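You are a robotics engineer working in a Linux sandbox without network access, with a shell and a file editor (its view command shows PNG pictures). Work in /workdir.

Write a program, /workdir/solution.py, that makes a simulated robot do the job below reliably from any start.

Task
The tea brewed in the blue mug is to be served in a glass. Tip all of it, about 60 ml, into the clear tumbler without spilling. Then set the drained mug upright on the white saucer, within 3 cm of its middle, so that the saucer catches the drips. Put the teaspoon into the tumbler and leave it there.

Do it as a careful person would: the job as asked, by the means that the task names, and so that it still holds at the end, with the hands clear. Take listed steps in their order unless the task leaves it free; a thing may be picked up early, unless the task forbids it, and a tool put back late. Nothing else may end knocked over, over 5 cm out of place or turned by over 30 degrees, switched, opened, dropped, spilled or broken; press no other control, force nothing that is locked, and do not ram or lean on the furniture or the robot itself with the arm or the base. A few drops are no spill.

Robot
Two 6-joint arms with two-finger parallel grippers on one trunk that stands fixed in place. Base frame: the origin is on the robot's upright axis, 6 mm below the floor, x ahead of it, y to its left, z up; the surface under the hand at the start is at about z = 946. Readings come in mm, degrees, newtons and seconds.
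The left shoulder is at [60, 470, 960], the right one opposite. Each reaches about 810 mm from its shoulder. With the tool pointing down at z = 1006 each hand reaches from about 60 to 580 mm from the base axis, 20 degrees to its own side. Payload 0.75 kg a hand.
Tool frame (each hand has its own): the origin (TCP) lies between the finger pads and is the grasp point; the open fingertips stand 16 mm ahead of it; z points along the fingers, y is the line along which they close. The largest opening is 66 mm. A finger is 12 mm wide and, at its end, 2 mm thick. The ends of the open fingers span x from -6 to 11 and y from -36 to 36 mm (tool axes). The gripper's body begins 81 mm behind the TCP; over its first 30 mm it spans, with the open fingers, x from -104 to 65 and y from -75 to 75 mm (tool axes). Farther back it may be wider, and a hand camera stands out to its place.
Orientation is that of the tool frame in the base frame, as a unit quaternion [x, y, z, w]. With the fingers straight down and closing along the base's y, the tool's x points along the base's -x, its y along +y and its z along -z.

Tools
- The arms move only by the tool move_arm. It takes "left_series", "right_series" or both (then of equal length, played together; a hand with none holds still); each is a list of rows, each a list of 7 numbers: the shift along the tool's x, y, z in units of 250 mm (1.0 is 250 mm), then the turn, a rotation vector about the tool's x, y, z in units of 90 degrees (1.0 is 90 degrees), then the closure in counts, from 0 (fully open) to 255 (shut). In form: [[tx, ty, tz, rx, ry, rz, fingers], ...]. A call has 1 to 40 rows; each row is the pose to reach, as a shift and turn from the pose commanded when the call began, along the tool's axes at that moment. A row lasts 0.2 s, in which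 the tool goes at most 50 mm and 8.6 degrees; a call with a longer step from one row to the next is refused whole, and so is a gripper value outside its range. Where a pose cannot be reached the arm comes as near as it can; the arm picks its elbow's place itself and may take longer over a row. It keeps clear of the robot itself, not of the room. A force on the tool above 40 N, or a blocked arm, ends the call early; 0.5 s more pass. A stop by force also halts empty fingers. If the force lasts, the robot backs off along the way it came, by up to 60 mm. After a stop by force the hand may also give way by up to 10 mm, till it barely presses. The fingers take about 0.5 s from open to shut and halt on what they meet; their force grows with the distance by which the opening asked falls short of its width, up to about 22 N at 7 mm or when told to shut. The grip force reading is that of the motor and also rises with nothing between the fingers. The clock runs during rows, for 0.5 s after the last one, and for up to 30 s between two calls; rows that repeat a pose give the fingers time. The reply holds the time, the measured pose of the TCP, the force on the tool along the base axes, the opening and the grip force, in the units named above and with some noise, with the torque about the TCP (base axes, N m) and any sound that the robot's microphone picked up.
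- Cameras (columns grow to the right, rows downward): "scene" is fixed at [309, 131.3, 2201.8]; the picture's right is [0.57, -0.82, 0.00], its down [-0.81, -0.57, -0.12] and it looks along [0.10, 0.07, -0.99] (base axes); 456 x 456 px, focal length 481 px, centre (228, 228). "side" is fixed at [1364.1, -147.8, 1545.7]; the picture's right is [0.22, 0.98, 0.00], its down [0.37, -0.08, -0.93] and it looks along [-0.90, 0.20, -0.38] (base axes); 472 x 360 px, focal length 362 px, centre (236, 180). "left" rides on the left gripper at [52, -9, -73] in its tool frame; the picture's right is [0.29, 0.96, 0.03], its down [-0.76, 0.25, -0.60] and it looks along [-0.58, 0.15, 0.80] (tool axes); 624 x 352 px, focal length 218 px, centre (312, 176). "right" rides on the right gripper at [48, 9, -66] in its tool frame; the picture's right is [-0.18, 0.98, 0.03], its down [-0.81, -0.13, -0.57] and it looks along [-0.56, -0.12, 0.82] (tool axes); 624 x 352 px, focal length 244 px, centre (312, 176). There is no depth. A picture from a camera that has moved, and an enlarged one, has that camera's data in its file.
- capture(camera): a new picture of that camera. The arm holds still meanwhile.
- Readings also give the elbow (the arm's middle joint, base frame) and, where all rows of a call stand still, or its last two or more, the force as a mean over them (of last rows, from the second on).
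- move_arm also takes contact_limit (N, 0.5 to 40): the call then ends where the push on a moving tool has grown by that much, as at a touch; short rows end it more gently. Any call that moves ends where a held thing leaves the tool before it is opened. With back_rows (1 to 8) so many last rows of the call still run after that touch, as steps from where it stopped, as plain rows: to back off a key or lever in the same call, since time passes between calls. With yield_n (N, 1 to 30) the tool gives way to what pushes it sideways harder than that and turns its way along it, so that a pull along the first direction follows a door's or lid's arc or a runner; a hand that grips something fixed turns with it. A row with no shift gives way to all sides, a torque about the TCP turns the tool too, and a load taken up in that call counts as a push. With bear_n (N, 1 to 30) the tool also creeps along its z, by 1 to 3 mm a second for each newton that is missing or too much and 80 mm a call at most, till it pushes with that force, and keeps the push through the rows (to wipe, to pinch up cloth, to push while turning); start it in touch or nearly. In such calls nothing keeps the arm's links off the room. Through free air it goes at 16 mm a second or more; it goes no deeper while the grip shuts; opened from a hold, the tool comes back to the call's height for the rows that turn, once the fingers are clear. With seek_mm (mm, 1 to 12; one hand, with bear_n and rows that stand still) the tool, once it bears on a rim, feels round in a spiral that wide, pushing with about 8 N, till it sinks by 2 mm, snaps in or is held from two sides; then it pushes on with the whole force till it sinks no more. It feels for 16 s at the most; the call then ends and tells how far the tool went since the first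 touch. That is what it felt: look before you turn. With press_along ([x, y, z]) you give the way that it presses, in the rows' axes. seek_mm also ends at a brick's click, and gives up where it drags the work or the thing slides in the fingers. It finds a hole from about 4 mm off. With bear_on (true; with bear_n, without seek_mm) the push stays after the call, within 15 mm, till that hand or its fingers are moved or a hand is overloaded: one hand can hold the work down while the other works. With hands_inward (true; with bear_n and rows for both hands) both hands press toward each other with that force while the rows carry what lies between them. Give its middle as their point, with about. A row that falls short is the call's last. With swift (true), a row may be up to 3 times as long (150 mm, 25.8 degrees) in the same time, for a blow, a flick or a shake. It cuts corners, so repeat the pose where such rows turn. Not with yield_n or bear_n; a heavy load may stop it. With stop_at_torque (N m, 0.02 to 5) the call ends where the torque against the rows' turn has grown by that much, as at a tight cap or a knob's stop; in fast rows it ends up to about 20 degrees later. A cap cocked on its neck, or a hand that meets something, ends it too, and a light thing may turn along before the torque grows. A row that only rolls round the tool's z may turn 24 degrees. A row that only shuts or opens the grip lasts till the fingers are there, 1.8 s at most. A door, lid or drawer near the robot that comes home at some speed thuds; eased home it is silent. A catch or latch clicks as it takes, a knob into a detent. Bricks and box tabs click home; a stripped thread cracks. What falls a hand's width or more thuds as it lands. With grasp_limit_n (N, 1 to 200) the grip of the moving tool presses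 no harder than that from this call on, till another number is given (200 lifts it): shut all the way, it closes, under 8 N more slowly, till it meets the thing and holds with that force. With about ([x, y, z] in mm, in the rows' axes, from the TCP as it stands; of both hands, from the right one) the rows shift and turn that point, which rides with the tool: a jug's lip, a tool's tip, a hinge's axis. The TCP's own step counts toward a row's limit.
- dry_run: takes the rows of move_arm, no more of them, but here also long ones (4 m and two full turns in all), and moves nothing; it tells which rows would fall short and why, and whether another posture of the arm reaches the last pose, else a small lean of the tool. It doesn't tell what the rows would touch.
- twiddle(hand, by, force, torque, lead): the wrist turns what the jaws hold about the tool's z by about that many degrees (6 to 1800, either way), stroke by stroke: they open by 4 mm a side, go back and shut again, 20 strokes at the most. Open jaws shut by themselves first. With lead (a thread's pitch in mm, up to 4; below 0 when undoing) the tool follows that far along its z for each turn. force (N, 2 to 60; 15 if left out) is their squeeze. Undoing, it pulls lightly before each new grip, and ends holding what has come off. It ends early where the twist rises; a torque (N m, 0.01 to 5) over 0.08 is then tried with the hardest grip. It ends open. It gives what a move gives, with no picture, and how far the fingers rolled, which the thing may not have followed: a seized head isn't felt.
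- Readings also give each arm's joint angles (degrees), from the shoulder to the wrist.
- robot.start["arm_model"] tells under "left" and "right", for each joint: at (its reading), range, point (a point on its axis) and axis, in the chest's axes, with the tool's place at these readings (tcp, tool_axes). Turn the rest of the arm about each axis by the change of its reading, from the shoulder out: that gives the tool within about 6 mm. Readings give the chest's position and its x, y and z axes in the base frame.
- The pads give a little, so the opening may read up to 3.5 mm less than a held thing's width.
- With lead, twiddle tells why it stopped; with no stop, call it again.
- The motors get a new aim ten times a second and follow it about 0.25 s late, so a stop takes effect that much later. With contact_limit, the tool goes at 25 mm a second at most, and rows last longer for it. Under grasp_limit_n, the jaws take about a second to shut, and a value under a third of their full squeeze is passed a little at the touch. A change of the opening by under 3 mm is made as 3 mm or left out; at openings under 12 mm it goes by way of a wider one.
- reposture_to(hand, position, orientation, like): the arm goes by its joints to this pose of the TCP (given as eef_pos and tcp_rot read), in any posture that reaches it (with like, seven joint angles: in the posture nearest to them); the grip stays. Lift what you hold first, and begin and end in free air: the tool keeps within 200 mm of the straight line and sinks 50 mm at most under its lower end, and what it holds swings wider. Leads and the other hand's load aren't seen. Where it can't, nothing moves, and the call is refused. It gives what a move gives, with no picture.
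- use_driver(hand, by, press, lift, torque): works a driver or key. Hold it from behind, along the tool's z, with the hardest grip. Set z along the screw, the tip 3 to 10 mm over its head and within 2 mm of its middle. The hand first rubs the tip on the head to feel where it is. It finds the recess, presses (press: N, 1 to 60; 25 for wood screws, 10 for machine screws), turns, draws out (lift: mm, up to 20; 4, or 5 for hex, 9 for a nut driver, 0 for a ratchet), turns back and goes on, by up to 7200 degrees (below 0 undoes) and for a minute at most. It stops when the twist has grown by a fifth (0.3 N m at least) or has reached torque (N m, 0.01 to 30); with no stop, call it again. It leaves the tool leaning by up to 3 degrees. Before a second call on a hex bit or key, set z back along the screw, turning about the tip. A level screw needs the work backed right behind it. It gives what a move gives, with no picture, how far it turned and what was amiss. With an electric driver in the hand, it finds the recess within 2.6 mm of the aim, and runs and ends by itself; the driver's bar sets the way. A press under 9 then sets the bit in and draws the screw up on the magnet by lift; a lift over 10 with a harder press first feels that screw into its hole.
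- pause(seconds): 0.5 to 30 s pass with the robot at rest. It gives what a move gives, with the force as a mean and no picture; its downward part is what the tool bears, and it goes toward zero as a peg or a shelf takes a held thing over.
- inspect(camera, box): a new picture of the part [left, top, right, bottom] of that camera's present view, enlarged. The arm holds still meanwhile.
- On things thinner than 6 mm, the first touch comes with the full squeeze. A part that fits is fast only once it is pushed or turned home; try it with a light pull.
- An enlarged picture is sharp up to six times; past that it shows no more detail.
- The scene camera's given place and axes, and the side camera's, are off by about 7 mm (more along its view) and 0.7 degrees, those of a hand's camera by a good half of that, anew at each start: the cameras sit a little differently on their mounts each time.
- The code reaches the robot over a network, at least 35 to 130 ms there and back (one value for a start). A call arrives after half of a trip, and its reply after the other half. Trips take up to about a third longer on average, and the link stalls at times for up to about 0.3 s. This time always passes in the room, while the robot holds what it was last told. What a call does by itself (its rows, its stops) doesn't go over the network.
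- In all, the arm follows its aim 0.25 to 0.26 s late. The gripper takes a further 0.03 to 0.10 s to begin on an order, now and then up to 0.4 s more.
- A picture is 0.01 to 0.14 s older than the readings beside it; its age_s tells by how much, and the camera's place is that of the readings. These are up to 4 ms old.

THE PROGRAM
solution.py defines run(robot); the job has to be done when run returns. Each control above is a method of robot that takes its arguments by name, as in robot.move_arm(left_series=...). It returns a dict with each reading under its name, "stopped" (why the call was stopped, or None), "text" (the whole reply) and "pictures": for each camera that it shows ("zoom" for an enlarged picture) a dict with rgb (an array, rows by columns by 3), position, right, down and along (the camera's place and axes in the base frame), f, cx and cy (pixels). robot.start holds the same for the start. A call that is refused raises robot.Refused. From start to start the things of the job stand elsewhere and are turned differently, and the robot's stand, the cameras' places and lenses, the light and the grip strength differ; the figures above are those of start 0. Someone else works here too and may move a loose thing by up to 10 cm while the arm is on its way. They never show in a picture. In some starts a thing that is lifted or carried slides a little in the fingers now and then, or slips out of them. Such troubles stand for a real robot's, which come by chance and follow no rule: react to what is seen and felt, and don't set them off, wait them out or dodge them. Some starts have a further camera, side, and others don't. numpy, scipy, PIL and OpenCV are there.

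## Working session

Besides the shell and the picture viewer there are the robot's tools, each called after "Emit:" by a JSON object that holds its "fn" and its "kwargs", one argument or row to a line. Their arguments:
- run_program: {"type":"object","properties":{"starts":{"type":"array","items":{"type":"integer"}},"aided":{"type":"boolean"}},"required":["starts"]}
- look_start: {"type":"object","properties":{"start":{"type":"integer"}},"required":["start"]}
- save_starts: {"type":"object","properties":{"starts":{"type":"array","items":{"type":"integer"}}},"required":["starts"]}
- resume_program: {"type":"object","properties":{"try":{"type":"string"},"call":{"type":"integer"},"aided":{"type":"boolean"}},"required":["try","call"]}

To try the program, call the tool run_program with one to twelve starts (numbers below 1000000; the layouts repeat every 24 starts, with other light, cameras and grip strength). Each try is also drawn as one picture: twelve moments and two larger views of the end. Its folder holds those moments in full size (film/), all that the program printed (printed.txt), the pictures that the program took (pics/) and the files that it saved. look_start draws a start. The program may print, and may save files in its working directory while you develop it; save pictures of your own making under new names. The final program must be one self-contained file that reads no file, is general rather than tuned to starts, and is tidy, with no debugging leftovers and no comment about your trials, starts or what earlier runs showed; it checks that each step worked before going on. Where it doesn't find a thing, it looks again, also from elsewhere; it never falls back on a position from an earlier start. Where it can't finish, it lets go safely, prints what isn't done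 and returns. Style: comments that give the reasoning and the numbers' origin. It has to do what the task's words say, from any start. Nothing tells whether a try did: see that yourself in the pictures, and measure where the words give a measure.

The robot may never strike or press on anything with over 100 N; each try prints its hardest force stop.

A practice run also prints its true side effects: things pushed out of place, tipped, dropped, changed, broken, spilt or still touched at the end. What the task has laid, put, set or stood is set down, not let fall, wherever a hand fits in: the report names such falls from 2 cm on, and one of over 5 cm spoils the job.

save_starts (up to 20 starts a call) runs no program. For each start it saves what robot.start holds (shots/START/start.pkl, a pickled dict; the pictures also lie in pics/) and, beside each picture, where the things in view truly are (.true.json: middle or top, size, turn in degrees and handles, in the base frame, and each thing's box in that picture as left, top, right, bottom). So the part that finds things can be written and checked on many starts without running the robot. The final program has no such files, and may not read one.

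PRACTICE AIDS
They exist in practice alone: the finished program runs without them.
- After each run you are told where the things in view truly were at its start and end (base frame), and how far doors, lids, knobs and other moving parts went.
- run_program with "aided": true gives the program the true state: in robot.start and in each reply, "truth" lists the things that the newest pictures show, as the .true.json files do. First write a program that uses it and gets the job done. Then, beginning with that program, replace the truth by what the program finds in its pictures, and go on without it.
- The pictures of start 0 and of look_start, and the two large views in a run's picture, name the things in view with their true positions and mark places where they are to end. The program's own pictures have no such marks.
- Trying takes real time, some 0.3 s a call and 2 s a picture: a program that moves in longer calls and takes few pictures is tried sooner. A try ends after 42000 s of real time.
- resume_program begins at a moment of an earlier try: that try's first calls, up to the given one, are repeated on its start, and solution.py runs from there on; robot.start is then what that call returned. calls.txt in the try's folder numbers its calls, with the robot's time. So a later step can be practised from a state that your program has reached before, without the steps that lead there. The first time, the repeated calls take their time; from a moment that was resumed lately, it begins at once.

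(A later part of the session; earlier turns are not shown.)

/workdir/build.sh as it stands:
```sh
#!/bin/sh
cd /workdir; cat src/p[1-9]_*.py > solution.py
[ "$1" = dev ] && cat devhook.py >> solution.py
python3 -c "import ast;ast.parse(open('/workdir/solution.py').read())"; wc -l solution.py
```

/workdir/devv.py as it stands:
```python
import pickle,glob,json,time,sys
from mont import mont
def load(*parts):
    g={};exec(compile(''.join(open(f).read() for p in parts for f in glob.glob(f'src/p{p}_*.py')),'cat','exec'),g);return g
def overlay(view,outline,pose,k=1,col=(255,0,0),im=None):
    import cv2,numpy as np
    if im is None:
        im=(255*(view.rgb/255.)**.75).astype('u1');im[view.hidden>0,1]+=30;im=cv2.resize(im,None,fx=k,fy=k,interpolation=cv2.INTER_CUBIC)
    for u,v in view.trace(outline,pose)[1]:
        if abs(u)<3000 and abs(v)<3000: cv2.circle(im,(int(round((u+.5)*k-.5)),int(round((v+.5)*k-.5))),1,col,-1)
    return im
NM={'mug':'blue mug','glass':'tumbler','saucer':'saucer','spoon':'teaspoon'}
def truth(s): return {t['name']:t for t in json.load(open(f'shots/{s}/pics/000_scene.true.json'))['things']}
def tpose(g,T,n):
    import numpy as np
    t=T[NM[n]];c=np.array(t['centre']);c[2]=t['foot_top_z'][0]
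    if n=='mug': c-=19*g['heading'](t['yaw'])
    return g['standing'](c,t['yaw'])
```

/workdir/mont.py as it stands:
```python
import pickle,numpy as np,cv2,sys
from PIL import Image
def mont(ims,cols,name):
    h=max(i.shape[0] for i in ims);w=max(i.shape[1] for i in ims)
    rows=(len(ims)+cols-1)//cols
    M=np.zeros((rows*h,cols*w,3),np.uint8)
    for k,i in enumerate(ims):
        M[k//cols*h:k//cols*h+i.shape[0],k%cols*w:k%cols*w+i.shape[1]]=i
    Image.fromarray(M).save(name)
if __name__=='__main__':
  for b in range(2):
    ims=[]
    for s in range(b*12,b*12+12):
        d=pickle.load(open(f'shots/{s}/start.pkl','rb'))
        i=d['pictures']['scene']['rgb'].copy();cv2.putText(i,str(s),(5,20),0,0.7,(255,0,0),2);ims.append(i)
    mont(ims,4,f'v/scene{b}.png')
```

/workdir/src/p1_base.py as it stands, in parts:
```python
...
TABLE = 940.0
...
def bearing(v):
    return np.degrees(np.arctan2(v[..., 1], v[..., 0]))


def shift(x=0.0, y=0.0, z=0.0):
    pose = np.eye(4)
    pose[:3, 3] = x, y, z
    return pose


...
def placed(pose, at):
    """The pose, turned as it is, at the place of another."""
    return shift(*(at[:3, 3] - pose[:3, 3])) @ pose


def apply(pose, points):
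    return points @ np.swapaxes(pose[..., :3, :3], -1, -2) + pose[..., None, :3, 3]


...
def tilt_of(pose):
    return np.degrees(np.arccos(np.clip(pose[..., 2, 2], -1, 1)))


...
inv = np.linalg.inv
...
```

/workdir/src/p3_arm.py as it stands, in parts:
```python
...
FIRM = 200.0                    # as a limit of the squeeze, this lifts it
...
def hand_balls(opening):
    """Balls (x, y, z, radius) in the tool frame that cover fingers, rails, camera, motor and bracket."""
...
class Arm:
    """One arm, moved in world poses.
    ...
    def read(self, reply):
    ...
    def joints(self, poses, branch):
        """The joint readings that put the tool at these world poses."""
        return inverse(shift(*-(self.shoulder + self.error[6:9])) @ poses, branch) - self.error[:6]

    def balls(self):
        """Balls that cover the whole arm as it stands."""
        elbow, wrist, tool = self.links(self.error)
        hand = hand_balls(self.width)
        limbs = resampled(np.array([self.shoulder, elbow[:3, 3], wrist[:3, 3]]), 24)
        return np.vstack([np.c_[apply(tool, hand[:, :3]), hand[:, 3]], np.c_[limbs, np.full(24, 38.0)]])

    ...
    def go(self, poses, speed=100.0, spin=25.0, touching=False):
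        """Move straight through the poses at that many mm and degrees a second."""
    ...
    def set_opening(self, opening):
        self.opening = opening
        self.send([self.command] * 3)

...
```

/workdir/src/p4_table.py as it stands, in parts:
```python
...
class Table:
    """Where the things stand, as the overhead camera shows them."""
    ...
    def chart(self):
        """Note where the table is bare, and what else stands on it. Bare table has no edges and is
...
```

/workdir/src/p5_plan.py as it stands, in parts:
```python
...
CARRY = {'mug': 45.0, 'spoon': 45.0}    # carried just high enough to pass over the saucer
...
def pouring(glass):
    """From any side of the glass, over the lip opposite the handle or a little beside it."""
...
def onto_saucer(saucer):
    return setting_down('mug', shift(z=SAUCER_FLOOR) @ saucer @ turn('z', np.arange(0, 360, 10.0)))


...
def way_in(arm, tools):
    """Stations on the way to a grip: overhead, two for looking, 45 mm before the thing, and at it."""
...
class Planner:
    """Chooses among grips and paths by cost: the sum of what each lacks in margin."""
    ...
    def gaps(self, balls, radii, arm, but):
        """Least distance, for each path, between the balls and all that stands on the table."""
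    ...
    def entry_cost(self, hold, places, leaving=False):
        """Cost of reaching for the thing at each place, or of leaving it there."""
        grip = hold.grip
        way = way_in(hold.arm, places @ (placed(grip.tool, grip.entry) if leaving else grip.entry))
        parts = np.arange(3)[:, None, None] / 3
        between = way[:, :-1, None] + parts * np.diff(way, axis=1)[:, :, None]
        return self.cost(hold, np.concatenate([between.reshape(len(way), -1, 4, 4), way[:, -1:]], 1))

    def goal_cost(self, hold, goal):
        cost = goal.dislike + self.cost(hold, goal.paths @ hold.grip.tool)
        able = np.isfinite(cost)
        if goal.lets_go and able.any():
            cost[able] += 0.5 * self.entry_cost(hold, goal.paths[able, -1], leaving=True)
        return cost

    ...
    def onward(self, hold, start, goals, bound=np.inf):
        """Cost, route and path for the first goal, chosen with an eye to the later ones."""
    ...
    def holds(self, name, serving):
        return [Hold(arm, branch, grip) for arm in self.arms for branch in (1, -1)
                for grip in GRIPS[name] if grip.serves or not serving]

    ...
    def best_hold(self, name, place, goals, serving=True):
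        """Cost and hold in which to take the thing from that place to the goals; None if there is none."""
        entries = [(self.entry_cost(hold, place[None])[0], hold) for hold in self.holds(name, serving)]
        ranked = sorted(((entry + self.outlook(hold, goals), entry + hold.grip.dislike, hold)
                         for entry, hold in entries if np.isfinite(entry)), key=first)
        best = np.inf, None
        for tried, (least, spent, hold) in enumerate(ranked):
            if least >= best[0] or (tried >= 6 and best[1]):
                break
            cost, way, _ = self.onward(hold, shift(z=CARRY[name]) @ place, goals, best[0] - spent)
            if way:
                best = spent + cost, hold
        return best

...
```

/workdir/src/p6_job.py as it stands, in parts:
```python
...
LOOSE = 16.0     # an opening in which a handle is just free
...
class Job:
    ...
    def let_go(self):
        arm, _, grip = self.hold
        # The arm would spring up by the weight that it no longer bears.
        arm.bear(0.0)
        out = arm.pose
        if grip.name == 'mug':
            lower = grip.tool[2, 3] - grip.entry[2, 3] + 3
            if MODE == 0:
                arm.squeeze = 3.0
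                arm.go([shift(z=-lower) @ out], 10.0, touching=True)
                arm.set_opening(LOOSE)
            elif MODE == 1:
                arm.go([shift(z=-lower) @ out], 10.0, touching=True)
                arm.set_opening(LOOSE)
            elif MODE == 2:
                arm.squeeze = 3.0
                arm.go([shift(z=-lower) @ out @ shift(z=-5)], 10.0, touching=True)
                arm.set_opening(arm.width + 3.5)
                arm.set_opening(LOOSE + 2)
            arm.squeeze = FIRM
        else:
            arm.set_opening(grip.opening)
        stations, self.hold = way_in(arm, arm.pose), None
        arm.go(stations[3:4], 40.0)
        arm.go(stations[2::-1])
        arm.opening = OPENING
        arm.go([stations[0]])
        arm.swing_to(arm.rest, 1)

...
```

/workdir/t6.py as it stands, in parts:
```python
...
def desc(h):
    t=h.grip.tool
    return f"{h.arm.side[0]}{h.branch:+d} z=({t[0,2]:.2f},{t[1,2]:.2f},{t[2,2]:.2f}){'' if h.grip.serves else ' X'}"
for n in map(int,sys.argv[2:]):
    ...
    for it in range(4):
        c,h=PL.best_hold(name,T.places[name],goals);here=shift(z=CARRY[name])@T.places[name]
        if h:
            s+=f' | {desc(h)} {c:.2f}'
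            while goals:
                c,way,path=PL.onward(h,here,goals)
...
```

View /workdir/v/a.png

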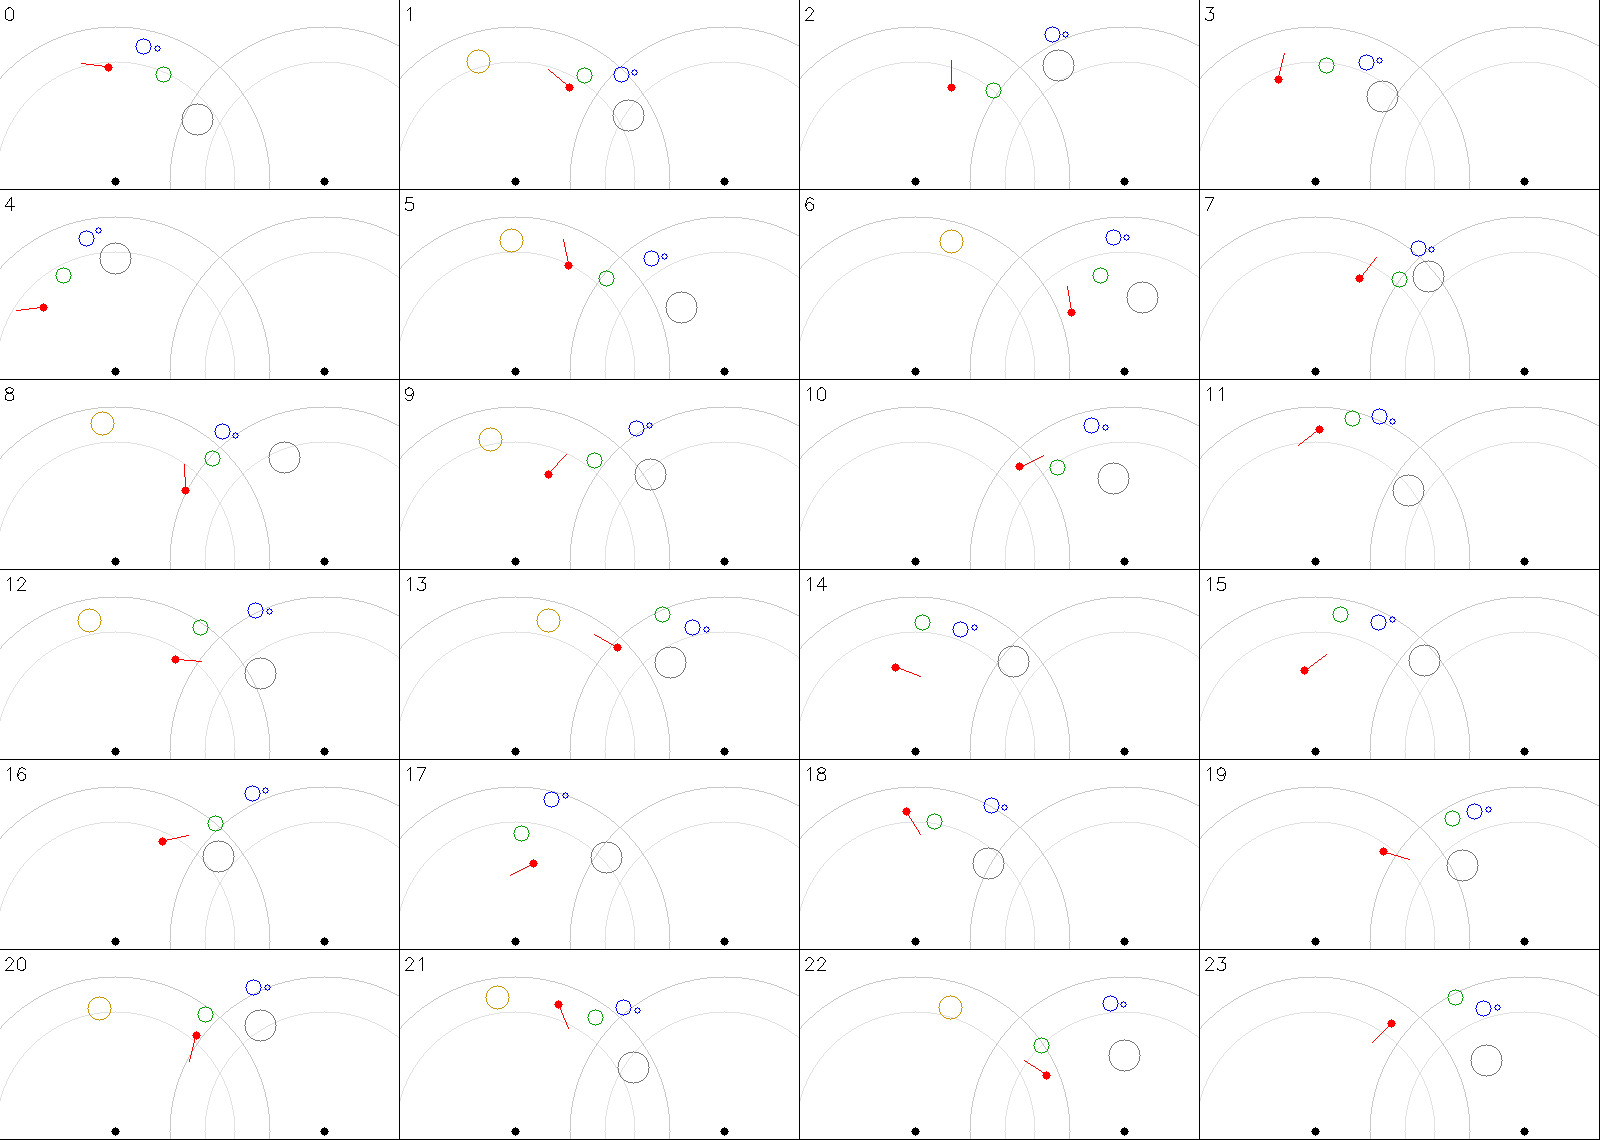

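```bash
cd /workdir && cat > t8.py <<'E'
from devv import *
G=load(1,2,3,4,5);globals().update(G)
class R:
    def __init__(s,n): s.start=pickle.load(open(f'shots/{n}/start.pkl','rb'))
def setup(n):
    r=R(n);arms=[Arm(r,k) for k in('left','right')];T=Table(r,arms);tr=truth(n)
    for k in NM:
        P=tpose(G,tr,k);P[2,3]=TABLE;T.places[k]=P
    T.chart();return arms,T,Planner(T,arms)
def why(PL,h,tools):
    arm,branch,grip=h;q=arm.joints(tools,branch);hand=hand_balls(grip.opening);balls=apply(tools,hand[:,:3])
    g=[PL.gaps(balls[None,i:i+1],hand[:,3],arm,grip.name)[0] for i in range(len(tools))]
    f=lambda v:' '.join(f'{x:.0f}' for x in v)
    return f"q2 {f(q[:,1])} |q3 {f(q[:,2])} |q4 {f(q[:,3])} |q5 {f(q[:,4])} |q6 {f(q[:,5])} |gap {f(g)}"
if __name__=='__main__':
  for n in map(int,sys.argv[1:]):
    arms,T,PL=setup(n);P=T.places['mug'];print(n,P[:2,3].round(),bearing(P[:3,0]).round())
    goals=[pouring(T.places['glass']),onto_saucer(T.places['saucer'])]
    for h in PL.holds('mug',True):
        if h.branch<0: continue
        way=way_in(h.arm,P@h.grip.entry);q=h.arm.joints(way,1)
        sk=bearing(h.grip.entry[:3,2])-90
        if q[:,2].min()>35 and round(sk) in(-20,0,20): print('  ',h.arm.side[0],f'p{tilt_of(h.grip.entry)-90:.0f} s{sk:.0f}',why(PL,h,way),PL.entry_cost(h,P[None]).round(1),[PL.goal_cost(h,g).min().round(1) for g in goals])
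E
python3 t8.py 2 7 8 15 18
```

```text
2 [ 721. -145.] -91.0
   r p18 s-20 q2 21 32 41 47 55 |q3 65 64 59 54 41 |q4 -68 -73 -75 -75 -72 |q5 64 61 60 57 55 |q6 76 87 91 91 84 |gap 178 90 31 5 -9 [inf] [np.float64(0.3), np.float64(0.2)]
   r p18 s0 q2 21 23 27 34 42 |q3 65 78 84 77 65 |q4 -56 -74 -89 -90 -83 |q5 40 34 32 31 28 |q6 60 83 100 101 93 |gap 178 90 31 5 -9 [inf] [np.float64(0.3), np.float64(0.2)]
   r p18 s20 q2 16 18 22 29 38 |q3 72 86 92 85 72 |q4 -9 -38 -153 -156 -131 |q5 20 5 7 7 3 |q6 9 39 154 157 132 |gap 178 91 34 5 -9 [inf] [np.float64(0.3), np.float64(0.2)]
   r p26 s0 q2 17 23 28 34 43 |q3 65 73 75 71 58 |q4 -43 -54 -62 -64 -58 |q5 46 37 33 32 31 |q6 48 63 74 75 67 |gap 191 107 53 24 4 [inf] [np.float64(0.4), np.float64(0.0)]
   r p26 s20 q2 17 20 23 29 39 |q3 65 78 83 78 66 |q4 -5 -9 -16 -18 -12 |q5 34 19 10 9 12 |q6 6 10 17 19 13 |gap 192 108 54 24 4 [inf] [np.float64(0.4), np.float64(0.0)]
   r p34 s0 q2 14 24 31 36 46 |q3 65 67 65 61 49 |q4 -32 -38 -41 -42 -38 |q5 54 44 41 39 40 |q6 39 48 53 53 48 |gap 207 121 72 43 18 [1.5] [np.float64(1.5), np.float64(0.0)]
   r p34 s20 q2 14 21 26 31 41 |q3 65 72 72 69 57 |q4 -3 -5 -6 -6 -5 |q5 45 32 26 24 26 |q6 4 6 7 7 6 |gap 208 123 73 43 18 [0.5] [np.float64(1.5), np.float64(0.0)]
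7 [614.   9.] -94.0
   r p18 s0 q2 21 28 35 40 47 |q3 65 70 70 66 56 |q4 -68 -74 -78 -79 -77 |q5 64 59 58 55 52 |q6 76 89 97 97 93 |gap 172 88 31 5 -9 [inf] [np.float64(0.3), np.float64(0.2)]
   r p18 s20 q2 17 19 22 29 37 |q3 71 85 91 86 74 |q4 -57 -78 -94 -97 -92 |q5 38 32 31 29 27 |q6 61 87 106 108 102 |gap 178 90 31 5 -9 [inf] [np.float64(0.3), np.float64(0.2)]
   r p26 s0 q2 17 27 35 40 47 |q3 65 66 63 59 50 |q4 -57 -62 -64 -65 -63 |q5 66 60 58 56 53 |q6 68 78 83 84 80 |gap 194 104 47 24 4 [inf] [np.float64(0.2), np.float64(0.0)]
   r p26 s20 q2 17 20 23 29 37 |q3 65 78 83 79 69 |q4 -41 -55 -66 -69 -64 |q5 45 35 31 29 28 |q6 47 64 78 80 74 |gap 191 107 53 24 4 [inf] [np.float64(0.2), np.float64(0.0)]
   r p34 s0 q2 14 27 37 42 50 |q3 65 61 54 50 41 |q4 -47 -50 -51 -51 -50 |q5 69 64 62 60 59 |q6 61 68 70 71 67 |gap 208 120 62 39 18 [inf] [np.float64(0.6), np.float64(0.0)]
   r p34 s20 q2 14 20 25 30 39 |q3 65 72 73 71 61 |q4 -31 -38 -43 -45 -41 |q5 53 42 37 35 35 |q6 38 48 54 56 52 |gap 208 122 72 43 18 [0.3] [np.float64(0.6), np.float64(0.0)]
8 [644. -11.] -105.0
   r p18 s0 q2 21 33 44 49 56 |q3 65 61 53 49 39 |q4 -70 -72 -73 -74 -72 |q5 74 71 70 67 64 |q6 80 88 91 91 86 |gap 165 69 5 -17 -12 [inf] [np.float64(0.1), np.float64(0.2)]
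   r p18 s20 q2 21 23 28 34 41 |q3 65 78 83 77 67 |q4 -62 -75 -85 -87 -83 |q5 50 45 43 41 38 |q6 68 88 101 102 96 |gap 146 78 43 17 5 [inf] [np.float64(0.1), np.float64(0.2)]
   r p26 s20 q2 17 23 28 34 41 |q3 65 73 75 71 61 |q4 -50 -59 -66 -67 -64 |q5 54 47 43 41 39 |q6 58 72 81 82 77 |gap 168 90 47 17 6 [inf] [np.float64(0.1), np.float64(0.0)]
   r p34 s20 q2 14 23 30 35 43 |q3 65 67 66 62 53 |q4 -40 -45 -48 -49 -47 |q5 60 51 48 46 45 |q6 50 59 64 65 61 |gap 184 101 55 24 7 [5.1] [np.float64(0.1), np.float64(0.0)]
15 [642. 186.] -77.0
   l p18 s-20 q2 21 22 26 32 40 |q3 65 80 86 80 68 |q4 58 76 89 91 86 |q5 43 36 35 33 30 |q6 -62 -85 -102 -103 -96 |gap 190 111 67 56 56 [1.5] [np.float64(0.1), np.float64(0.2)]
   l p18 s0 q2 21 31 40 45 52 |q3 65 65 61 56 46 |q4 68 73 75 76 74 |q5 67 63 62 59 56 |q6 -77 -88 -93 -93 -88 |gap 189 95 33 21 48 [4.] [np.float64(0.1), np.float64(0.2)]
   l p26 s-20 q2 17 22 26 32 41 |q3 65 75 78 74 62 |q4 45 56 65 66 62 |q5 48 39 35 33 32 |q6 -51 -66 -77 -79 -72 |gap 210 129 82 66 67 [0.] [np.float64(0.1), np.float64(0.0)]
   l p26 s0 q2 17 30 40 46 54 |q3 65 61 54 49 38 |q4 58 62 63 63 60 |q5 69 64 63 61 59 |q6 -70 -78 -81 -81 -75 |gap 210 114 55 34 49 [inf] [np.float64(0.1), np.float64(0.0)]
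   l p34 s-20 q2 14 22 29 34 43 |q3 65 69 68 65 54 |q4 34 40 44 45 42 |q5 55 46 42 39 39 |q6 -42 -51 -56 -58 -53 |gap 218 146 98 78 75 [0.4] [np.float64(0.0), np.float64(0.0)]
18 [672. 130.] -97.0
   l p18 s-20 q2 21 23 26 34 44 |q3 65 79 85 77 62 |q4 27 58 104 104 75 |q5 25 13 11 10 10 |q6 -28 -61 -108 -108 -78 |gap 178 92 35 38 56 [inf] [np.float64(0.0), np.float64(0.2)]
   l p18 s0 q2 21 27 34 41 51 |q3 65 71 71 64 49 |q4 60 72 80 80 73 |q5 46 41 39 37 36 |q6 -65 -82 -93 -92 -81 |gap 178 90 35 39 57 [2.6] [np.float64(0.0), np.float64(0.2)]
   l p26 s-20 q2 17 23 28 34 45 |q3 65 73 75 70 55 |q4 17 26 37 38 28 |q5 35 23 16 15 19 |q6 -19 -29 -41 -41 -31 |gap 191 107 57 48 76 [0.9] [np.float64(0.0), np.float64(0.0)]
   l p26 s0 q2 17 27 35 42 53 |q3 65 66 62 56 40 |q4 48 55 59 59 52 |q5 51 44 42 40 41 |q6 -54 -66 -71 -71 -62 |gap 191 107 57 49 76 [inf] [np.float64(0.0), np.float64(0.0)]
   l p34 s-20 q2 14 24 31 37 49 |q3 65 66 64 59 43 |q4 12 15 17 17 14 |q5 46 35 31 29 34 |q6 -14 -18 -21 -21 -17 |gap 205 122 78 63 80 [4.5] [np.float64(0.1), np.float64(0.0)]
```

```bash
cd /workdir && python3 - <<'E'
import re
p='src/p5_plan.py';s=open(p).read()
s=s.replace("""            cost, way, _ = self.onward(hold, shift(z=CARRY[name]) @ place, goals, best[0] - spent)
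""","""            lifted = shift(z=CARRY[name]) @ place @ placed(hold.grip.entry, hold.grip.tool) @ inv(hold.grip.tool)
            cost, way, _ = self.onward(hold, lifted, goals, best[0] - spent)
""")
open(p,'w').write(s)
p='t6.py';s=open(p).read()
s=s.replace("c,h=PL.best_hold(name,T.places[name],goals);here=shift(z=CARRY[name])@T.places[name]","c,h=PL.best_hold(name,T.places[name],goals);up=lambda h:shift(z=CARRY[name])@T.places[name]@placed(h.grip.entry,h.grip.tool)@inv(h.grip.tool)")
s=s.replace("            s+=f' | {desc(h)} {c:.2f}'\n","            s+=f' | {desc(h)} {c:.2f}';here=up(h)\n")
s=s.replace("t=h.grip.tool\n","t=h.grip.entry\n")
open(p,'w').write(s)
E
cat > t6.sh <<'E'
#!/bin/bash
cd /workdir; OMP_NUM_THREADS=1 python3 t6.py $1 `seq 0 11` > /tmp/a.txt 2>&1 & OMP_NUM_THREADS=1 python3 t6.py $1 `seq 12 23` > /tmp/b.txt 2>&1; wait; cat /tmp/a.txt /tmp/b.txt
E
chmod +x t6.sh; ./t6.sh mug
```

```text
0 o1 | l+1 z=(0.00,0.57,-0.82) X 1.99 ASIDE [500. 400.] -90 0.55 | l+1 z=(0.00,0.90,-0.44) 0.48 >2 0.46 >1 0.09 1.7s
1 o0 | r+1 z=(0.00,0.90,-0.44) 2.05 ASIDE [340. 200.] -60 1.72 | l+1 z=(0.00,0.90,-0.44) 0.33 >1 0.30 >1 0.09 1.1s
2 o0 | r+1 z=(-0.14,0.82,-0.56) 5.22 >1 3.97 >1 0.55 0.3s
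3 o0 | l+1 z=(0.00,0.83,-0.56) 0.75 >1 0.22 >1 0.11 0.1s
4 o0 | l+1 z=(0.00,0.83,-0.56) 0.74 >1 0.21 >1 0.08 0.2s
5 o0 | r+1 z=(0.00,0.90,-0.44) 0.52 >1 0.47 >1 0.20 0.4s
6 o1 | r+1 z=(-0.14,0.82,-0.56) 1.20 >1 0.25 >1 0.09 0.4s
7 o0 | r+1 z=(-0.28,0.78,-0.56) 3.22 >1 1.26 >1 0.33 0.5s
8 o1 | r+1 z=(-0.28,0.78,-0.56) 9.72 >2 3.05 >1 0.17 0.2s
9 o2 | r+1 z=(0.00,0.90,-0.44) 7.04 >1 6.94 >1 0.42 0.7s
10 o1 | r+1 z=(0.00,0.90,-0.44) 0.43 >1 0.25 >1 0.11 0.4s
11 o0 | l+1 z=(0.00,0.90,-0.44) 1.47 >2 1.03 >1 0.19 0.4s
12 o0 | r+1 z=(0.00,0.90,-0.44) 4.88 ASIDE [380.  40.] -90 4.85 | l+1 z=(0.00,0.90,-0.44) 2.96 >1 2.94 >1 2.59 1.6s
13 o1 | r+1 z=(0.00,0.90,-0.44) 0.64 >1 0.46 >2 0.20 0.4s
14 o2 | l+1 z=(0.00,0.90,-0.44) 0.33 >1 0.30 >1 0.20 0.3s
15 o1 | l+1 z=(0.31,0.84,-0.44) 1.94 >1 0.52 >1 0.20 0.5s
16 o1 | r+1 z=(0.00,0.90,-0.44) 3.03 >1 2.38 >2 0.22 0.6s
17 o0 | l-1 z=(0.16,0.89,-0.44) 1.63 >1 1.02 >1 0.21 0.4s
18 o0 | l-1 z=(0.17,0.94,-0.31) 3.06 >1 0.97 >1 0.35 0.8s
19 o0 | r+1 z=(0.14,0.82,-0.56) 0.89 >1 0.23 >2 0.15 0.5s
20 o0 | r+1 z=(-0.14,0.82,-0.56) 6.88 ASIDE [ 660. -320.] -60 6.01 | r-1 z=(0.00,0.95,-0.31) 4.85 >2 3.29 >1 0.61 1.4s
21 o0 | r+1 z=(-0.16,0.89,-0.44) 1.47 ASIDE [340. 160.] -60 1.03 | l+1 z=(0.00,0.90,-0.44) 0.38 >1 0.34 >1 0.11 1.2s
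22 o2 | r+1 z=(0.16,0.89,-0.44) 1.05 >1 0.47 >1 0.19 0.8s
23 o0 | r+1 z=(0.16,0.89,-0.44) 0.76 >1 0.31 >1 0.18 0.2s
```

```bash
cd /workdir && python3 - <<'E'
p='src/p6_job.py';s=open(p).read()
a=s.index("            if MODE == 0:");b=s.index("            arm.squeeze = FIRM")
s=s[:a]+"""            arm.squeeze = 3.0
            arm.go([shift(z=-lower) @ out @ shift(z=-5)], 10.0, touching=True)
            arm.set_opening(arm.width + 3.5)
            arm.set_opening(LOOSE + 2)
"""+s[b:]
open(p,'w').write(s)
E
./build.sh dev
```

```text
1454 solution.py
```

Emit:
{"fn": "run_program", "kwargs": {
  "starts": [14,4,11,6],
  "aided": true
}}

```text
start 14: the program ran to its end; ended at 118 s after 108 calls; force stops 1, the hardest at 48 N; side effects: none; picture: runs/016_start14/film.png
truly, at the start (base frame, mm): blue mug middle [613.0, 249.0, 994.0], turned -80.0 degrees; tumbler middle [640.0, 437.0, 993.0], turned -108.0 degrees; saucer middle [468.0, 30.0, 957.0], turned 11.0 degrees; teaspoon middle [423.0, 515.0, 954.0], turned 69.0 degrees; bamboo trivet middle [491.0, -192.0, 950.0], turned -62.0 degrees
truly, at the end (base frame, mm): blue mug middle [464.0, 10.0, 1000.0], turned -109.0 degrees; tumbler middle [640.0, 437.0, 993.0], turned -108.0 degrees; saucer middle [468.0, 30.0, 957.0], turned 11.0 degrees; teaspoon middle [651.0, 430.0, 1014.0], turned 152.0 degrees; bamboo trivet middle [491.0, -192.0, 950.0], turned -62.0 degrees
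truly, parts that move: near cable flap turns from 0 (shut) to 100 (open) degrees: -0 at the start, -0 to -0 on the way, -0 at the end; far cable flap turns from 0 (shut) to 100 (open) degrees: -0 at the start, -0 to -0 on the way, -0 at the end
clock 117.8 calls 108

start 4: the program ran to its end; ended at 22 s after 34 calls; force stops 0; side effects: blue mug is still touched; picture: runs/016_start4/film.png
truly, at the start (base frame, mm): blue mug middle [671.0, 583.0, 994.0], turned -58.0 degrees; tumbler middle [492.0, 705.0, 993.0], turned 11.0 degrees; saucer middle [569.0, 471.0, 957.0], turned 127.0 degrees; teaspoon middle [343.0, 845.0, 954.0], turned -82.0 degrees
truly, at the end (base frame, mm): blue mug middle [567.0, 597.0, 1043.0], turned -63.0 degrees; tumbler middle [492.0, 705.0, 993.0], turned 11.0 degrees; saucer middle [569.0, 471.0, 957.0], turned 127.0 degrees; teaspoon middle [343.0, 845.0, 954.0], turned -82.0 degrees; near cable flap middle [749.0, 876.0, 944.0], turned to -0.0 degrees (shut 0.0, open 100.0); bamboo trivet middle [830.0, 224.0, 951.0], turned -80.0 degrees
truly, parts that move: near cable flap turns from 0 (shut) to 100 (open) degrees: -0 at the start, -0 to -0 on the way, -0 at the end; far cable flap turns from 0 (shut) to 100 (open) degrees: -0 at the start, -0 to -0 on the way, -0 at the end
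Stopped: the mug is not seen in the hand
clock 21.6 calls 34

start 11: the program ran to its end; ended at 27 s after 33 calls; force stops 3, the hardest at 40 N; side effects: blue mug is still touched; picture: runs/016_start11/film.png
truly, at the start (base frame, mm): blue mug middle [705.0, 166.0, 995.0], turned -109.0 degrees; tumbler middle [703.0, 302.0, 994.0], turned 30.0 degrees; saucer middle [382.0, 52.0, 958.0], turned -124.0 degrees; teaspoon middle [625.0, 491.0, 955.0], turned -53.0 degrees; bamboo trivet middle [448.0, -263.0, 952.0], turned -133.0 degrees
truly, at the end (base frame, mm): blue mug middle [703.0, 168.0, 999.0], turned -102.0 degrees; tumbler middle [703.0, 302.0, 994.0], turned 30.0 degrees; saucer middle [382.0, 52.0, 958.0], turned -124.0 degrees; teaspoon middle [625.0, 491.0, 955.0], turned -53.0 degrees; near cable flap middle [916.0, 215.0, 945.0], turned to -0.0 degrees (shut 0.0, open 100.0); far cable flap middle [995.0, 207.0, 945.0], turned to -0.0 degrees (shut 0.0, open 100.0); bamboo trivet middle [448.0, -263.0, 952.0], turned -133.0 degrees; paper napkin middle [764.0, -277.0, 948.0], its own corners [[665.0, -190.0, 949.0], [637.0, -312.0, 948.0], [863.0, -364.0, 948.0], [891.0, -242.0, 948.0]], 100% lying open
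truly, parts that move: near cable flap turns from 0 (shut) to 100 (open) degrees: -0 at the start, -0 to -0 on the way, -0 at the end; far cable flap turns from 0 (shut) to 100 (open) degrees: -0 at the start, -0 to -0 on the way, -0 at the end
Stopped: the left arm was stopped: stopped in row 7 (left hand): the force on the tool passed its limit at 40 N (the readings are from after the stop); the commanded pose is now the measured one
clock 27.4 calls 33

start 6: the program ran to its end; ended at 100 s after 90 calls; force stops 0; side effects: none; picture: runs/016_start6/film.png
truly, at the start (base frame, mm): blue mug middle [665.0, -438.0, 981.0], turned -92.0 degrees; tumbler middle [492.0, -361.0, 979.0], turned 13.0 degrees; saucer middle [392.0, -550.0, 943.0], turned 10.0 degrees; teaspoon middle [374.0, -224.0, 941.0], turned -172.0 degrees; milk jug middle [646.0, 307.0, 983.0], turned 123.0 degrees
truly, at the end (base frame, mm): blue mug middle [399.0, -567.0, 987.0], turned -58.0 degrees; tumbler middle [492.0, -361.0, 979.0], turned 13.0 degrees; saucer middle [392.0, -550.0, 943.0], turned 10.0 degrees; teaspoon middle [381.0, -221.0, 941.0], turned -172.0 degrees; sugar bowl lid middle [658.0, 68.0, 1009.0], turned -145.0 degrees; sugar bowl middle [658.0, 68.0, 966.0], turned -145.0 degrees; milk jug middle [646.0, 307.0, 983.0], turned 123.0 degrees
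truly, parts that move: near cable flap turns from 0 (shut) to 100 (open) degrees: -0 at the start, -0 to -0 on the way, -0 at the end; far cable flap turns from 0 (shut) to 100 (open) degrees: -0 at the start, -0 to -0 on the way, -0 at the end
Stopped: the right arm was stopped: stopped in row 6 (right hand): the held thing left the tool; the commanded pose is now the measured one
clock 100.3 calls 90
```

View /workdir/runs/016_start14/film.png

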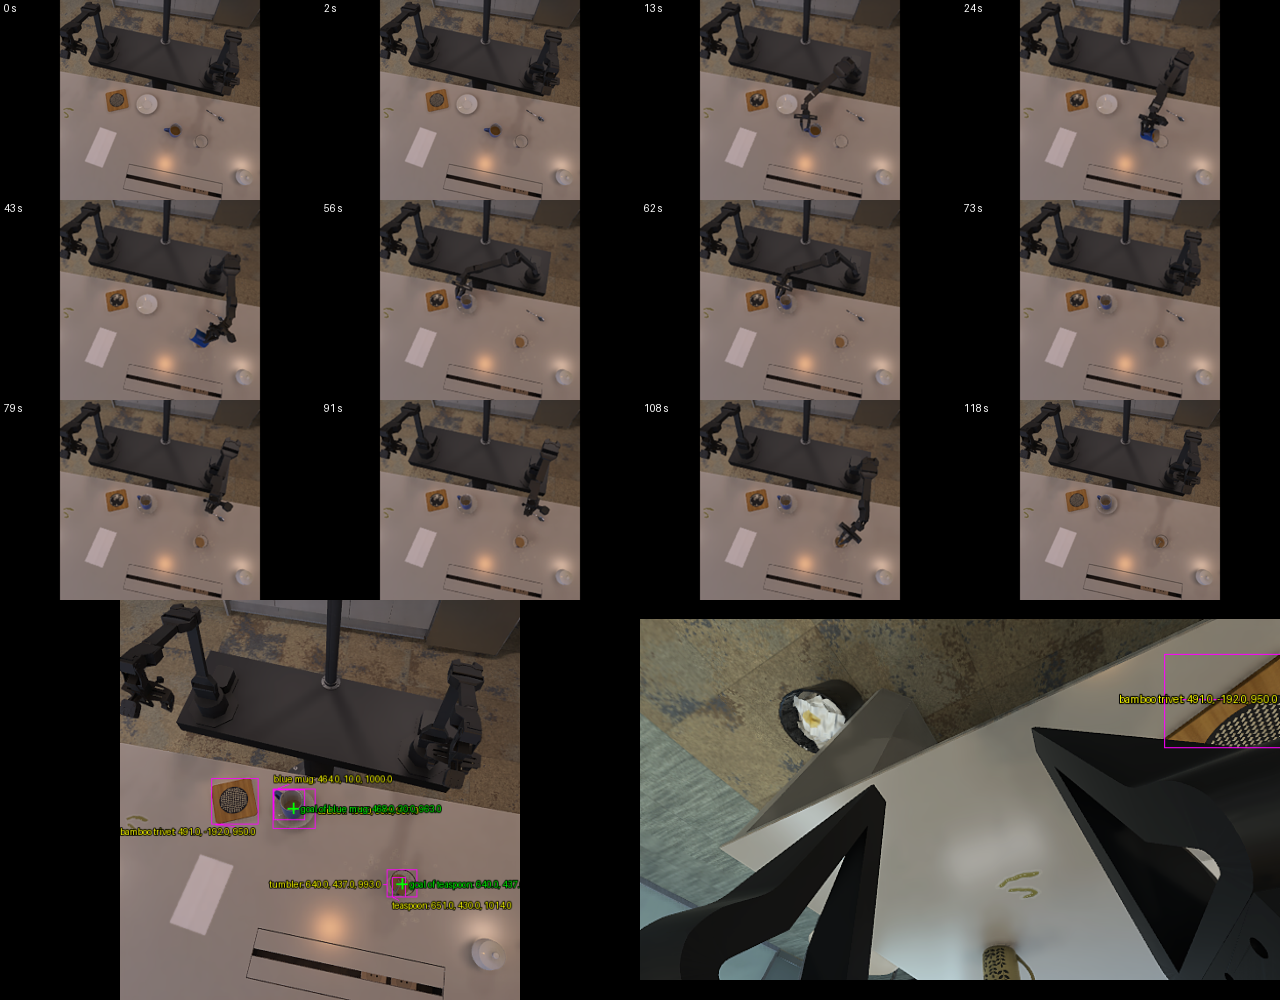

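```bash
cd /workdir && awk '/== let_go/{c++} c>=1' runs/016_start14/log.txt | cut -c1-190
```

```text
[ 55   60.5] == let_go
[ 56   61.9]    TRUTH blue mug [465, 10, 1001] -104 1 [952, 1049] [[452, -42, 1007]]
[ 56   61.9]  move l 4 at [450 -42 1003] off [1.0 -0.8 5.0 -0.1 -1.0 -0.3] q [-66 40 68 84 58 -98] w 8.8 T
[ 57   63.8]    TRUTH blue mug [466, 11, 1000] -104 0 [953, 1048] [[452, -40, 1008]]
[ 57   63.8]  open 12.3 12.8
[ 58   65.4]  open 18.0 18.0
[ 59   67.2]    TRUTH blue mug [464, 10, 1000] -109 0 [953, 1048] [[447, -41, 1008]]
[ 59   67.2]  move l 6 at [406 -36 1006] off [-0.5 -0.3 -7.7 0.7 0 -0.2] q [-71 35 76 85 61 -101] w 18.0 
[ 60   69.9]  move l 11 at [367 -14 1178] off [-0.8 -1.8 -2.3 -0.2 -0.5 -0.2] q [-74 22 65 73 69 -76] w 18.0 
[ 61   71.2]  move l 1 at [367 -13 1180] off [-1.0 -0.5 0.1 -0.6 -0.5 -0.1] q [-74 22 65 73 69 -76] w 66.0 
[ 62   73.4]  swing l at [299 470 1158] off [-0.8 0.7 0.6 0.2 -0.6 0.4] q [1 -18 89 -1 110 3]
[ 62   73.4] == survey
[ 64   73.4]   fit 29 find.examine v1.00 s0.91 detail [1.6 -1.0 5.7 0 0 0.7]
[ 64   73.4] find spoon ('[422.3 514.5 940.0]', '68.7', 'above', '5.7')
[ 65   73.4]   fit 30 find.examine v1.00 s0.94 dark [-0.4 0.7 -1.5 0 0 0.0]
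[ 65   73.4] find glass ('[638.7 435.0 940.0]', '0.0', 'above', '-1.5')
[ 65   73.4] best_hold 1.7 left 1 spoon p[-37 0 16] z[0.24 0 -0.97] x[-0.97 0 -0.24] serves=True
[ 65   73.4] == take
[ 66   76.3]  swing l at [406 469 1177] off [1.1 -0.7 -2.9 0.1 0.7 -0.3] q [-7 1 66 13 111 -68]
[ 67   78.1]  move l 6 at [403 471 1077] off [-2.1 0.9 1.4 0 0.7 -0.1] q [-7 -4 92 12 91 -73] w 66.0 
[ 69   78.1]   fit 31 confirm.examine v1.00 s0.94 detail [-0.5 0.7 -1.9 0 0 -0.2]
[ 69   78.1]   fit 32 take.sight v0.94 s0.91 detail [-1.9 -7.2 8.4 0.6 -0.6 1.3]
[ 69   78.1]   learn left d [3.6 -0.2 -1.9 -0.2 -0.3 -1.3] res [-0.1 -0.3 0.2 0.3 -0.9 0.0] slip [-2.3 -0.6 -0.8 2.5 10.1 -3.3] sc 3.8
[ 70   79.4]  move l 3 at [406 470 1025] off [0.9 0.5 -2.0 0.1 1.2 0.1] q [-7 -3 100 12 83 -76] w 66.0 
[ 72   79.4]   fit 33 confirm.examine v0.67 s0.92 detail [-2.1 1.2 -5.4 0 0 -1.0]
[ 72   79.4]   fit 34 take.sight v1.00 s0.83 detail [-0.4 0.1 0.8 0.4 -0.9 -0.1]
[ 72   79.4]   learn left d [0.7 0.9 0 -0.1 0.2 0] res [0 -0.1 -0.2 0.3 -0.7 -0.1] slip [-2.3 -0.6 -0.9 2.5 10.1 -3.3] sc 2.1
[ 73   80.6]  move l 2 at [403 471 1000] off [-1.7 0.9 -0.4 -0.1 0.8 0] q [-7 -3 105 12 77 -78] w 66.0 
[ 75   80.6]   fit 35 confirm.examine v0.69 s0.92 detail [-2.4 1.5 -6.3 0 0 -0.9]
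[ 75   80.6]   fit 36 take.sight v1.00 s0.80 detail [-0.6 -3.0 4.5 -2.9 0.4 0.8]
[ 75   80.6]   learn left d [0.2 0.7 -2.3 0.4 0 -0.3] res [-0.3 -2.0 2.6 -2.4 0.4 0.5] slip [-2.3 -0.6 -0.8 2.5 10.2 -3.3] sc 1.6
[ 76   81.7]  move l 2 at [405 474 984] off [-1.0 1.2 -1.2 0.3 1.0 -0.1] q [-6 -3 107 13 75 -78] w 26.0 
[ 77   82.5]  move l 1 at [406 474 984] off [0.1 0.9 -1.6 0.1 0.6 -0.1] q [-6 -3 107 12 74 -78] w 26.0 
[ 78   83.2]  move l 1 at [407 472 986] off [0.3 -1.0 0.7 0.1 0.2 0] q [-7 -3 107 13 74 -78] w 26.0 
[ 80   83.2]   fit 37 confirm.examine v0.70 s0.91 detail [-2.1 1.2 -5.4 0 0 -0.9]
[ 80   83.2]   fit 38 take.sight v0.87 s0.74 detail [-0.1 -1.6 3.5 -1.6 0.3 0.7]
[ 80   83.2]   learn left d [-0.1 0.7 -0.9 0.1 0 -0.2] res [-0.1 -1.5 1.8 -1.5 0.3 0.5] slip [-2.3 -0.6 -0.8 2.5 10.3 -3.4] sc 1.4
[ 81   84.3]  move l 2 at [408 481 968] off [-0.8 1.2 0.1 0.1 0.3 0.2] q [-5 -2 109 13 71 -78] w 26.0 
[ 82   85.3]  move l 2 at [409 480 963] off [0.1 0.4 -1.3 0 0.4 0.1] q [-5 -1 109 13 70 -78] w 26.0 T
[ 83   86.3]  move l 2 at [410 479 961] off [0.7 -0.5 0.4 0 0.4 -0.2] q [-5 -1 109 13 70 -78] w 26.0 T
[ 84   87.3]  move l 2 at [409 479 955] off [0.1 -1.3 -1.4 0 0.4 -0.1] q [-5 -1 110 13 69 -79] w 26.0 T
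[ 85   88.2]  move l 2 at [410 479 953] off [0.8 -1.1 0.7 0 0.4 -0.3] q [-5 0 110 13 69 -78] w 25.6 T
[ 86   89.3]  move l 3 at [410 479 953] off [1.2 -1.2 4.8 0.1 -0.3 -0.4] q [-5 -1 111 13 68 -79] w 26.8 T
[ 87   90.7]  move l 4 at [410 479 953] off [1.3 -1.2 8.6 0.1 -0.8 -0.4] q [-6 -1 111 13 67 -79] w 27.2 T
[ 88   91.5]    TRUTH teaspoon [422, 517, 954] 68 0 [947, 961] [[415, 499, 953]]
[ 88   91.5] STOPPED move_arm stopped in row 1 (left hand): the force on the tool passed its limit at 48 N (the readings are from after the stop); the commanded pose is now the measured one
[ 88   91.5]  open 0.0 12.0
[ 90   94.4]    TRUTH teaspoon [422, 518, 1009] 69 1 [1001, 1017] [[415, 500, 1008]]
[ 90   94.4]  move l 6 at [407 482 1008] off [0.8 0.8 9.4 -0.1 -1.0 0.2] q [-5 -5 105 13 77 -77] w 7.6 
[ 90   94.4]   held spoon [420.8 516.4 999.3] tilt 1.5 yaw 68.7 TRUE-BELIEF [-0.2 -0.4 2.7]
[ 91   94.4]   fit 39 take.check_hold v0.15 s1.00 detail [-1.6 -0.2 -0.7 -0.1 1.8 -0.8]
[ 91   94.4]   learn left d [0 0 0 0 0 0.0] res [0 -0.1 -0.2 -0.2 1.2 -0.2] slip [-1.6 -0.1 -0.5 0.1 0.6 -0.6] sc 3.0
[ 91   94.4]   held spoon [421.1 517.7 999.8] tilt 1.4 yaw 69.3 TRUE-BELIEF [-0.4 -1.7 2.2]
[ 92  100.1]    TRUTH teaspoon [648, 429, 1154] 144 83 [1083, 1224] [[650, 427, 1173]]
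[ 92  100.1]  move l 25 at [645 432 1180] off [0.9 -0.5 4.4 -0.2 -0.2 -0.4] q [8 15 69 -53 48 -121] w 7.6 
[ 92  100.1]   held spoon [647.2 430 1140.4] tilt 82.3 yaw 150.2 TRUE-BELIEF [-0.6 -3.0 6.6]
[ 92  100.1] == put_in_glass
[ 93  100.8]    TRUTH teaspoon [649, 429, 1151] 147 82 [1081, 1221] [[652, 427, 1170]]
[ 93  100.8]  move l 1 at [646 432 1177] off [2.3 -0.1 1.9 -0.4 0.1 -0.1] q [8 15 69 -53 48 -121] w 7.6 
[ 93  100.8]   held spoon [648.4 430.3 1137.9] tilt 82.1 yaw 152.8 TRUE-BELIEF [-0.7 -3.2 6.1]
[ 94  100.8]   fit 40 put_in_glass.check_hold v0.16 s0.56 detail [1.2 0 -0.1 -0.8 0.1 -0.4]
[ 94  100.8]   fit 40 put_in_glass.check_hold v0.75 s0.28 detail [1.9 2.3 -2.3 -2.1 -2.2 5.5]
[ 94  100.8]   learn left d [0 0 0 0 0 0.0] res [0.2 0 -0.1 -0.4 0.3 -0.2] slip [-0.6 0 -0.5 -0.4 0.5 -0.8] sc 7.6
[ 94  100.8]   held spoon [648.5 429.8 1138.8] tilt 82.0 yaw 155.2 TRUE-BELIEF [-0.8 -2.8 5.2]
[ 95  100.8]    TRUTH teaspoon [649, 429, 1150] 146 82 [1080, 1221] [[652, 428, 1170]]
[ 96  100.8]   fit 41 confirm.examine v0.88 s0.96 dark [-0.3 0.4 -1.6 0 0 0.0]
[ 96  100.8]   fit 42 put_in_glass.sight v0.00 s0.00 dark [0 0 0 0 0 0.0]
[ 97  102.1]    TRUTH teaspoon [646, 429, 1149] 146 82 [1079, 1219] [[648, 428, 1168]]
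[ 97  102.1]  move l 1 at [642 432 1175] off [-1.0 0 0.5 -0.5 0.6 -0.2] q [8 14 70 -53 48 -121] w 7.6 
[ 97  102.1]   held spoon [644.8 430.4 1136.5] tilt 81.7 yaw 154.7 TRUE-BELIEF [-0.1 -3.4 5.5]
[ 98  103.6]    TRUTH teaspoon [646, 429, 1115] 149 82 [1044, 1185] [[649, 427, 1134]]
[ 98  103.6]  move l 4 at [642 432 1141] off [-1.3 -0.6 1.2 -0.7 0.7 -0.3] q [8 14 77 -59 44 -113] w 7.6 
[ 98  103.6]   held spoon [644.5 429.6 1102.2] tilt 81.7 yaw 156.1 TRUE-BELIEF [0.2 -2.5 5.8]
[ 99  103.6]    TRUTH teaspoon [646, 429, 1114] 148 82 [1044, 1184] [[649, 427, 1134]]
[ 99  103.6]   fit 43 put_in_glass.check_hold v0.15 s0.82 detail [-0.8 -0.1 -0.4 -0.2 1.0 -0.5]
[ 99  103.6]   learn left d [0 0 0 0 0 0.0] res [-0.1 -0.1 -0.2 0 0.5 0] slip [-1.3 0 -0.7 -0.5 0.9 -1.3] sc 7.8
[ 99  103.6]   held spoon [644.1 429.4 1101.7] tilt 82.2 yaw 160.2 TRUE-BELIEF [0.5 -2.4 5.3]
[101  103.6]   fit 44 confirm.examine v0.85 s0.95 dark [0 -0.1 1.0 0 0 0.0]
[101  103.6]   fit 45 put_in_glass.sight v0.00 s0.00 dark [0 0 0 0 0 0.0]
[102  104.7]    TRUTH teaspoon [649, 431, 1118] 141 82 [1048, 1188] [[652, 429, 1137]]
[102  104.7]  move l 1 at [645 433 1144] off [1.5 1.1 4.0 -0.3 0.1 0] q [8 14 76 -58 44 -114] w 7.6 
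[102  104.7]   held spoon [647.7 431.5 1105.1] tilt 82.1 yaw 152.3 TRUE-BELIEF [0 -2.5 5.9]
[103  108.4]    TRUTH teaspoon [651, 426, 1031] 148 70 [963, 1099] [[657, 422, 1049]]
[103  108.4]  move l 16 at [654 424 1058] off [-1.5 -1.3 1.8 -0.6 0.4 0.2] q [5 20 77 -46 43 -121] w 7.6 
[103  108.4]   held spoon [648.9 426.4 1018.9] tilt 70.0 yaw 152.2 TRUE-BELIEF [0.8 -2.3 5.1]
[103  108.4] == let_go
[104  110.4]    TRUTH teaspoon [651, 430, 1014] 152 54 [953, 1075] [[661, 424, 1029]]
[104  110.4]  open 26.0 25.6
[105  112.2]  move l 6 at [623 443 1084] off [1.6 1.1 0.1 -0.5 0.4 0.2] q [8 14 81 -47 47 -120] w 25.6 
[106  114.1]  move l 7 at [611 451 1178] off [2.0 1.2 -2.0 -0.6 0.3 -0.1] q [9 13 65 -39 61 -133] w 25.6 
[107  115.4]  move l 1 at [607 450 1180] off [-2.0 0.5 -0.5 -0.5 0.5 -0.1] q [9 12 65 -39 62 -133] w 65.6 
[108  117.8]  swing l at [299 469 1158] off [-0.8 -0.6 0.6 -0.2 -0.6 0.4] q [1 -19 88 -2 112 1]
[108  117.8] END
```

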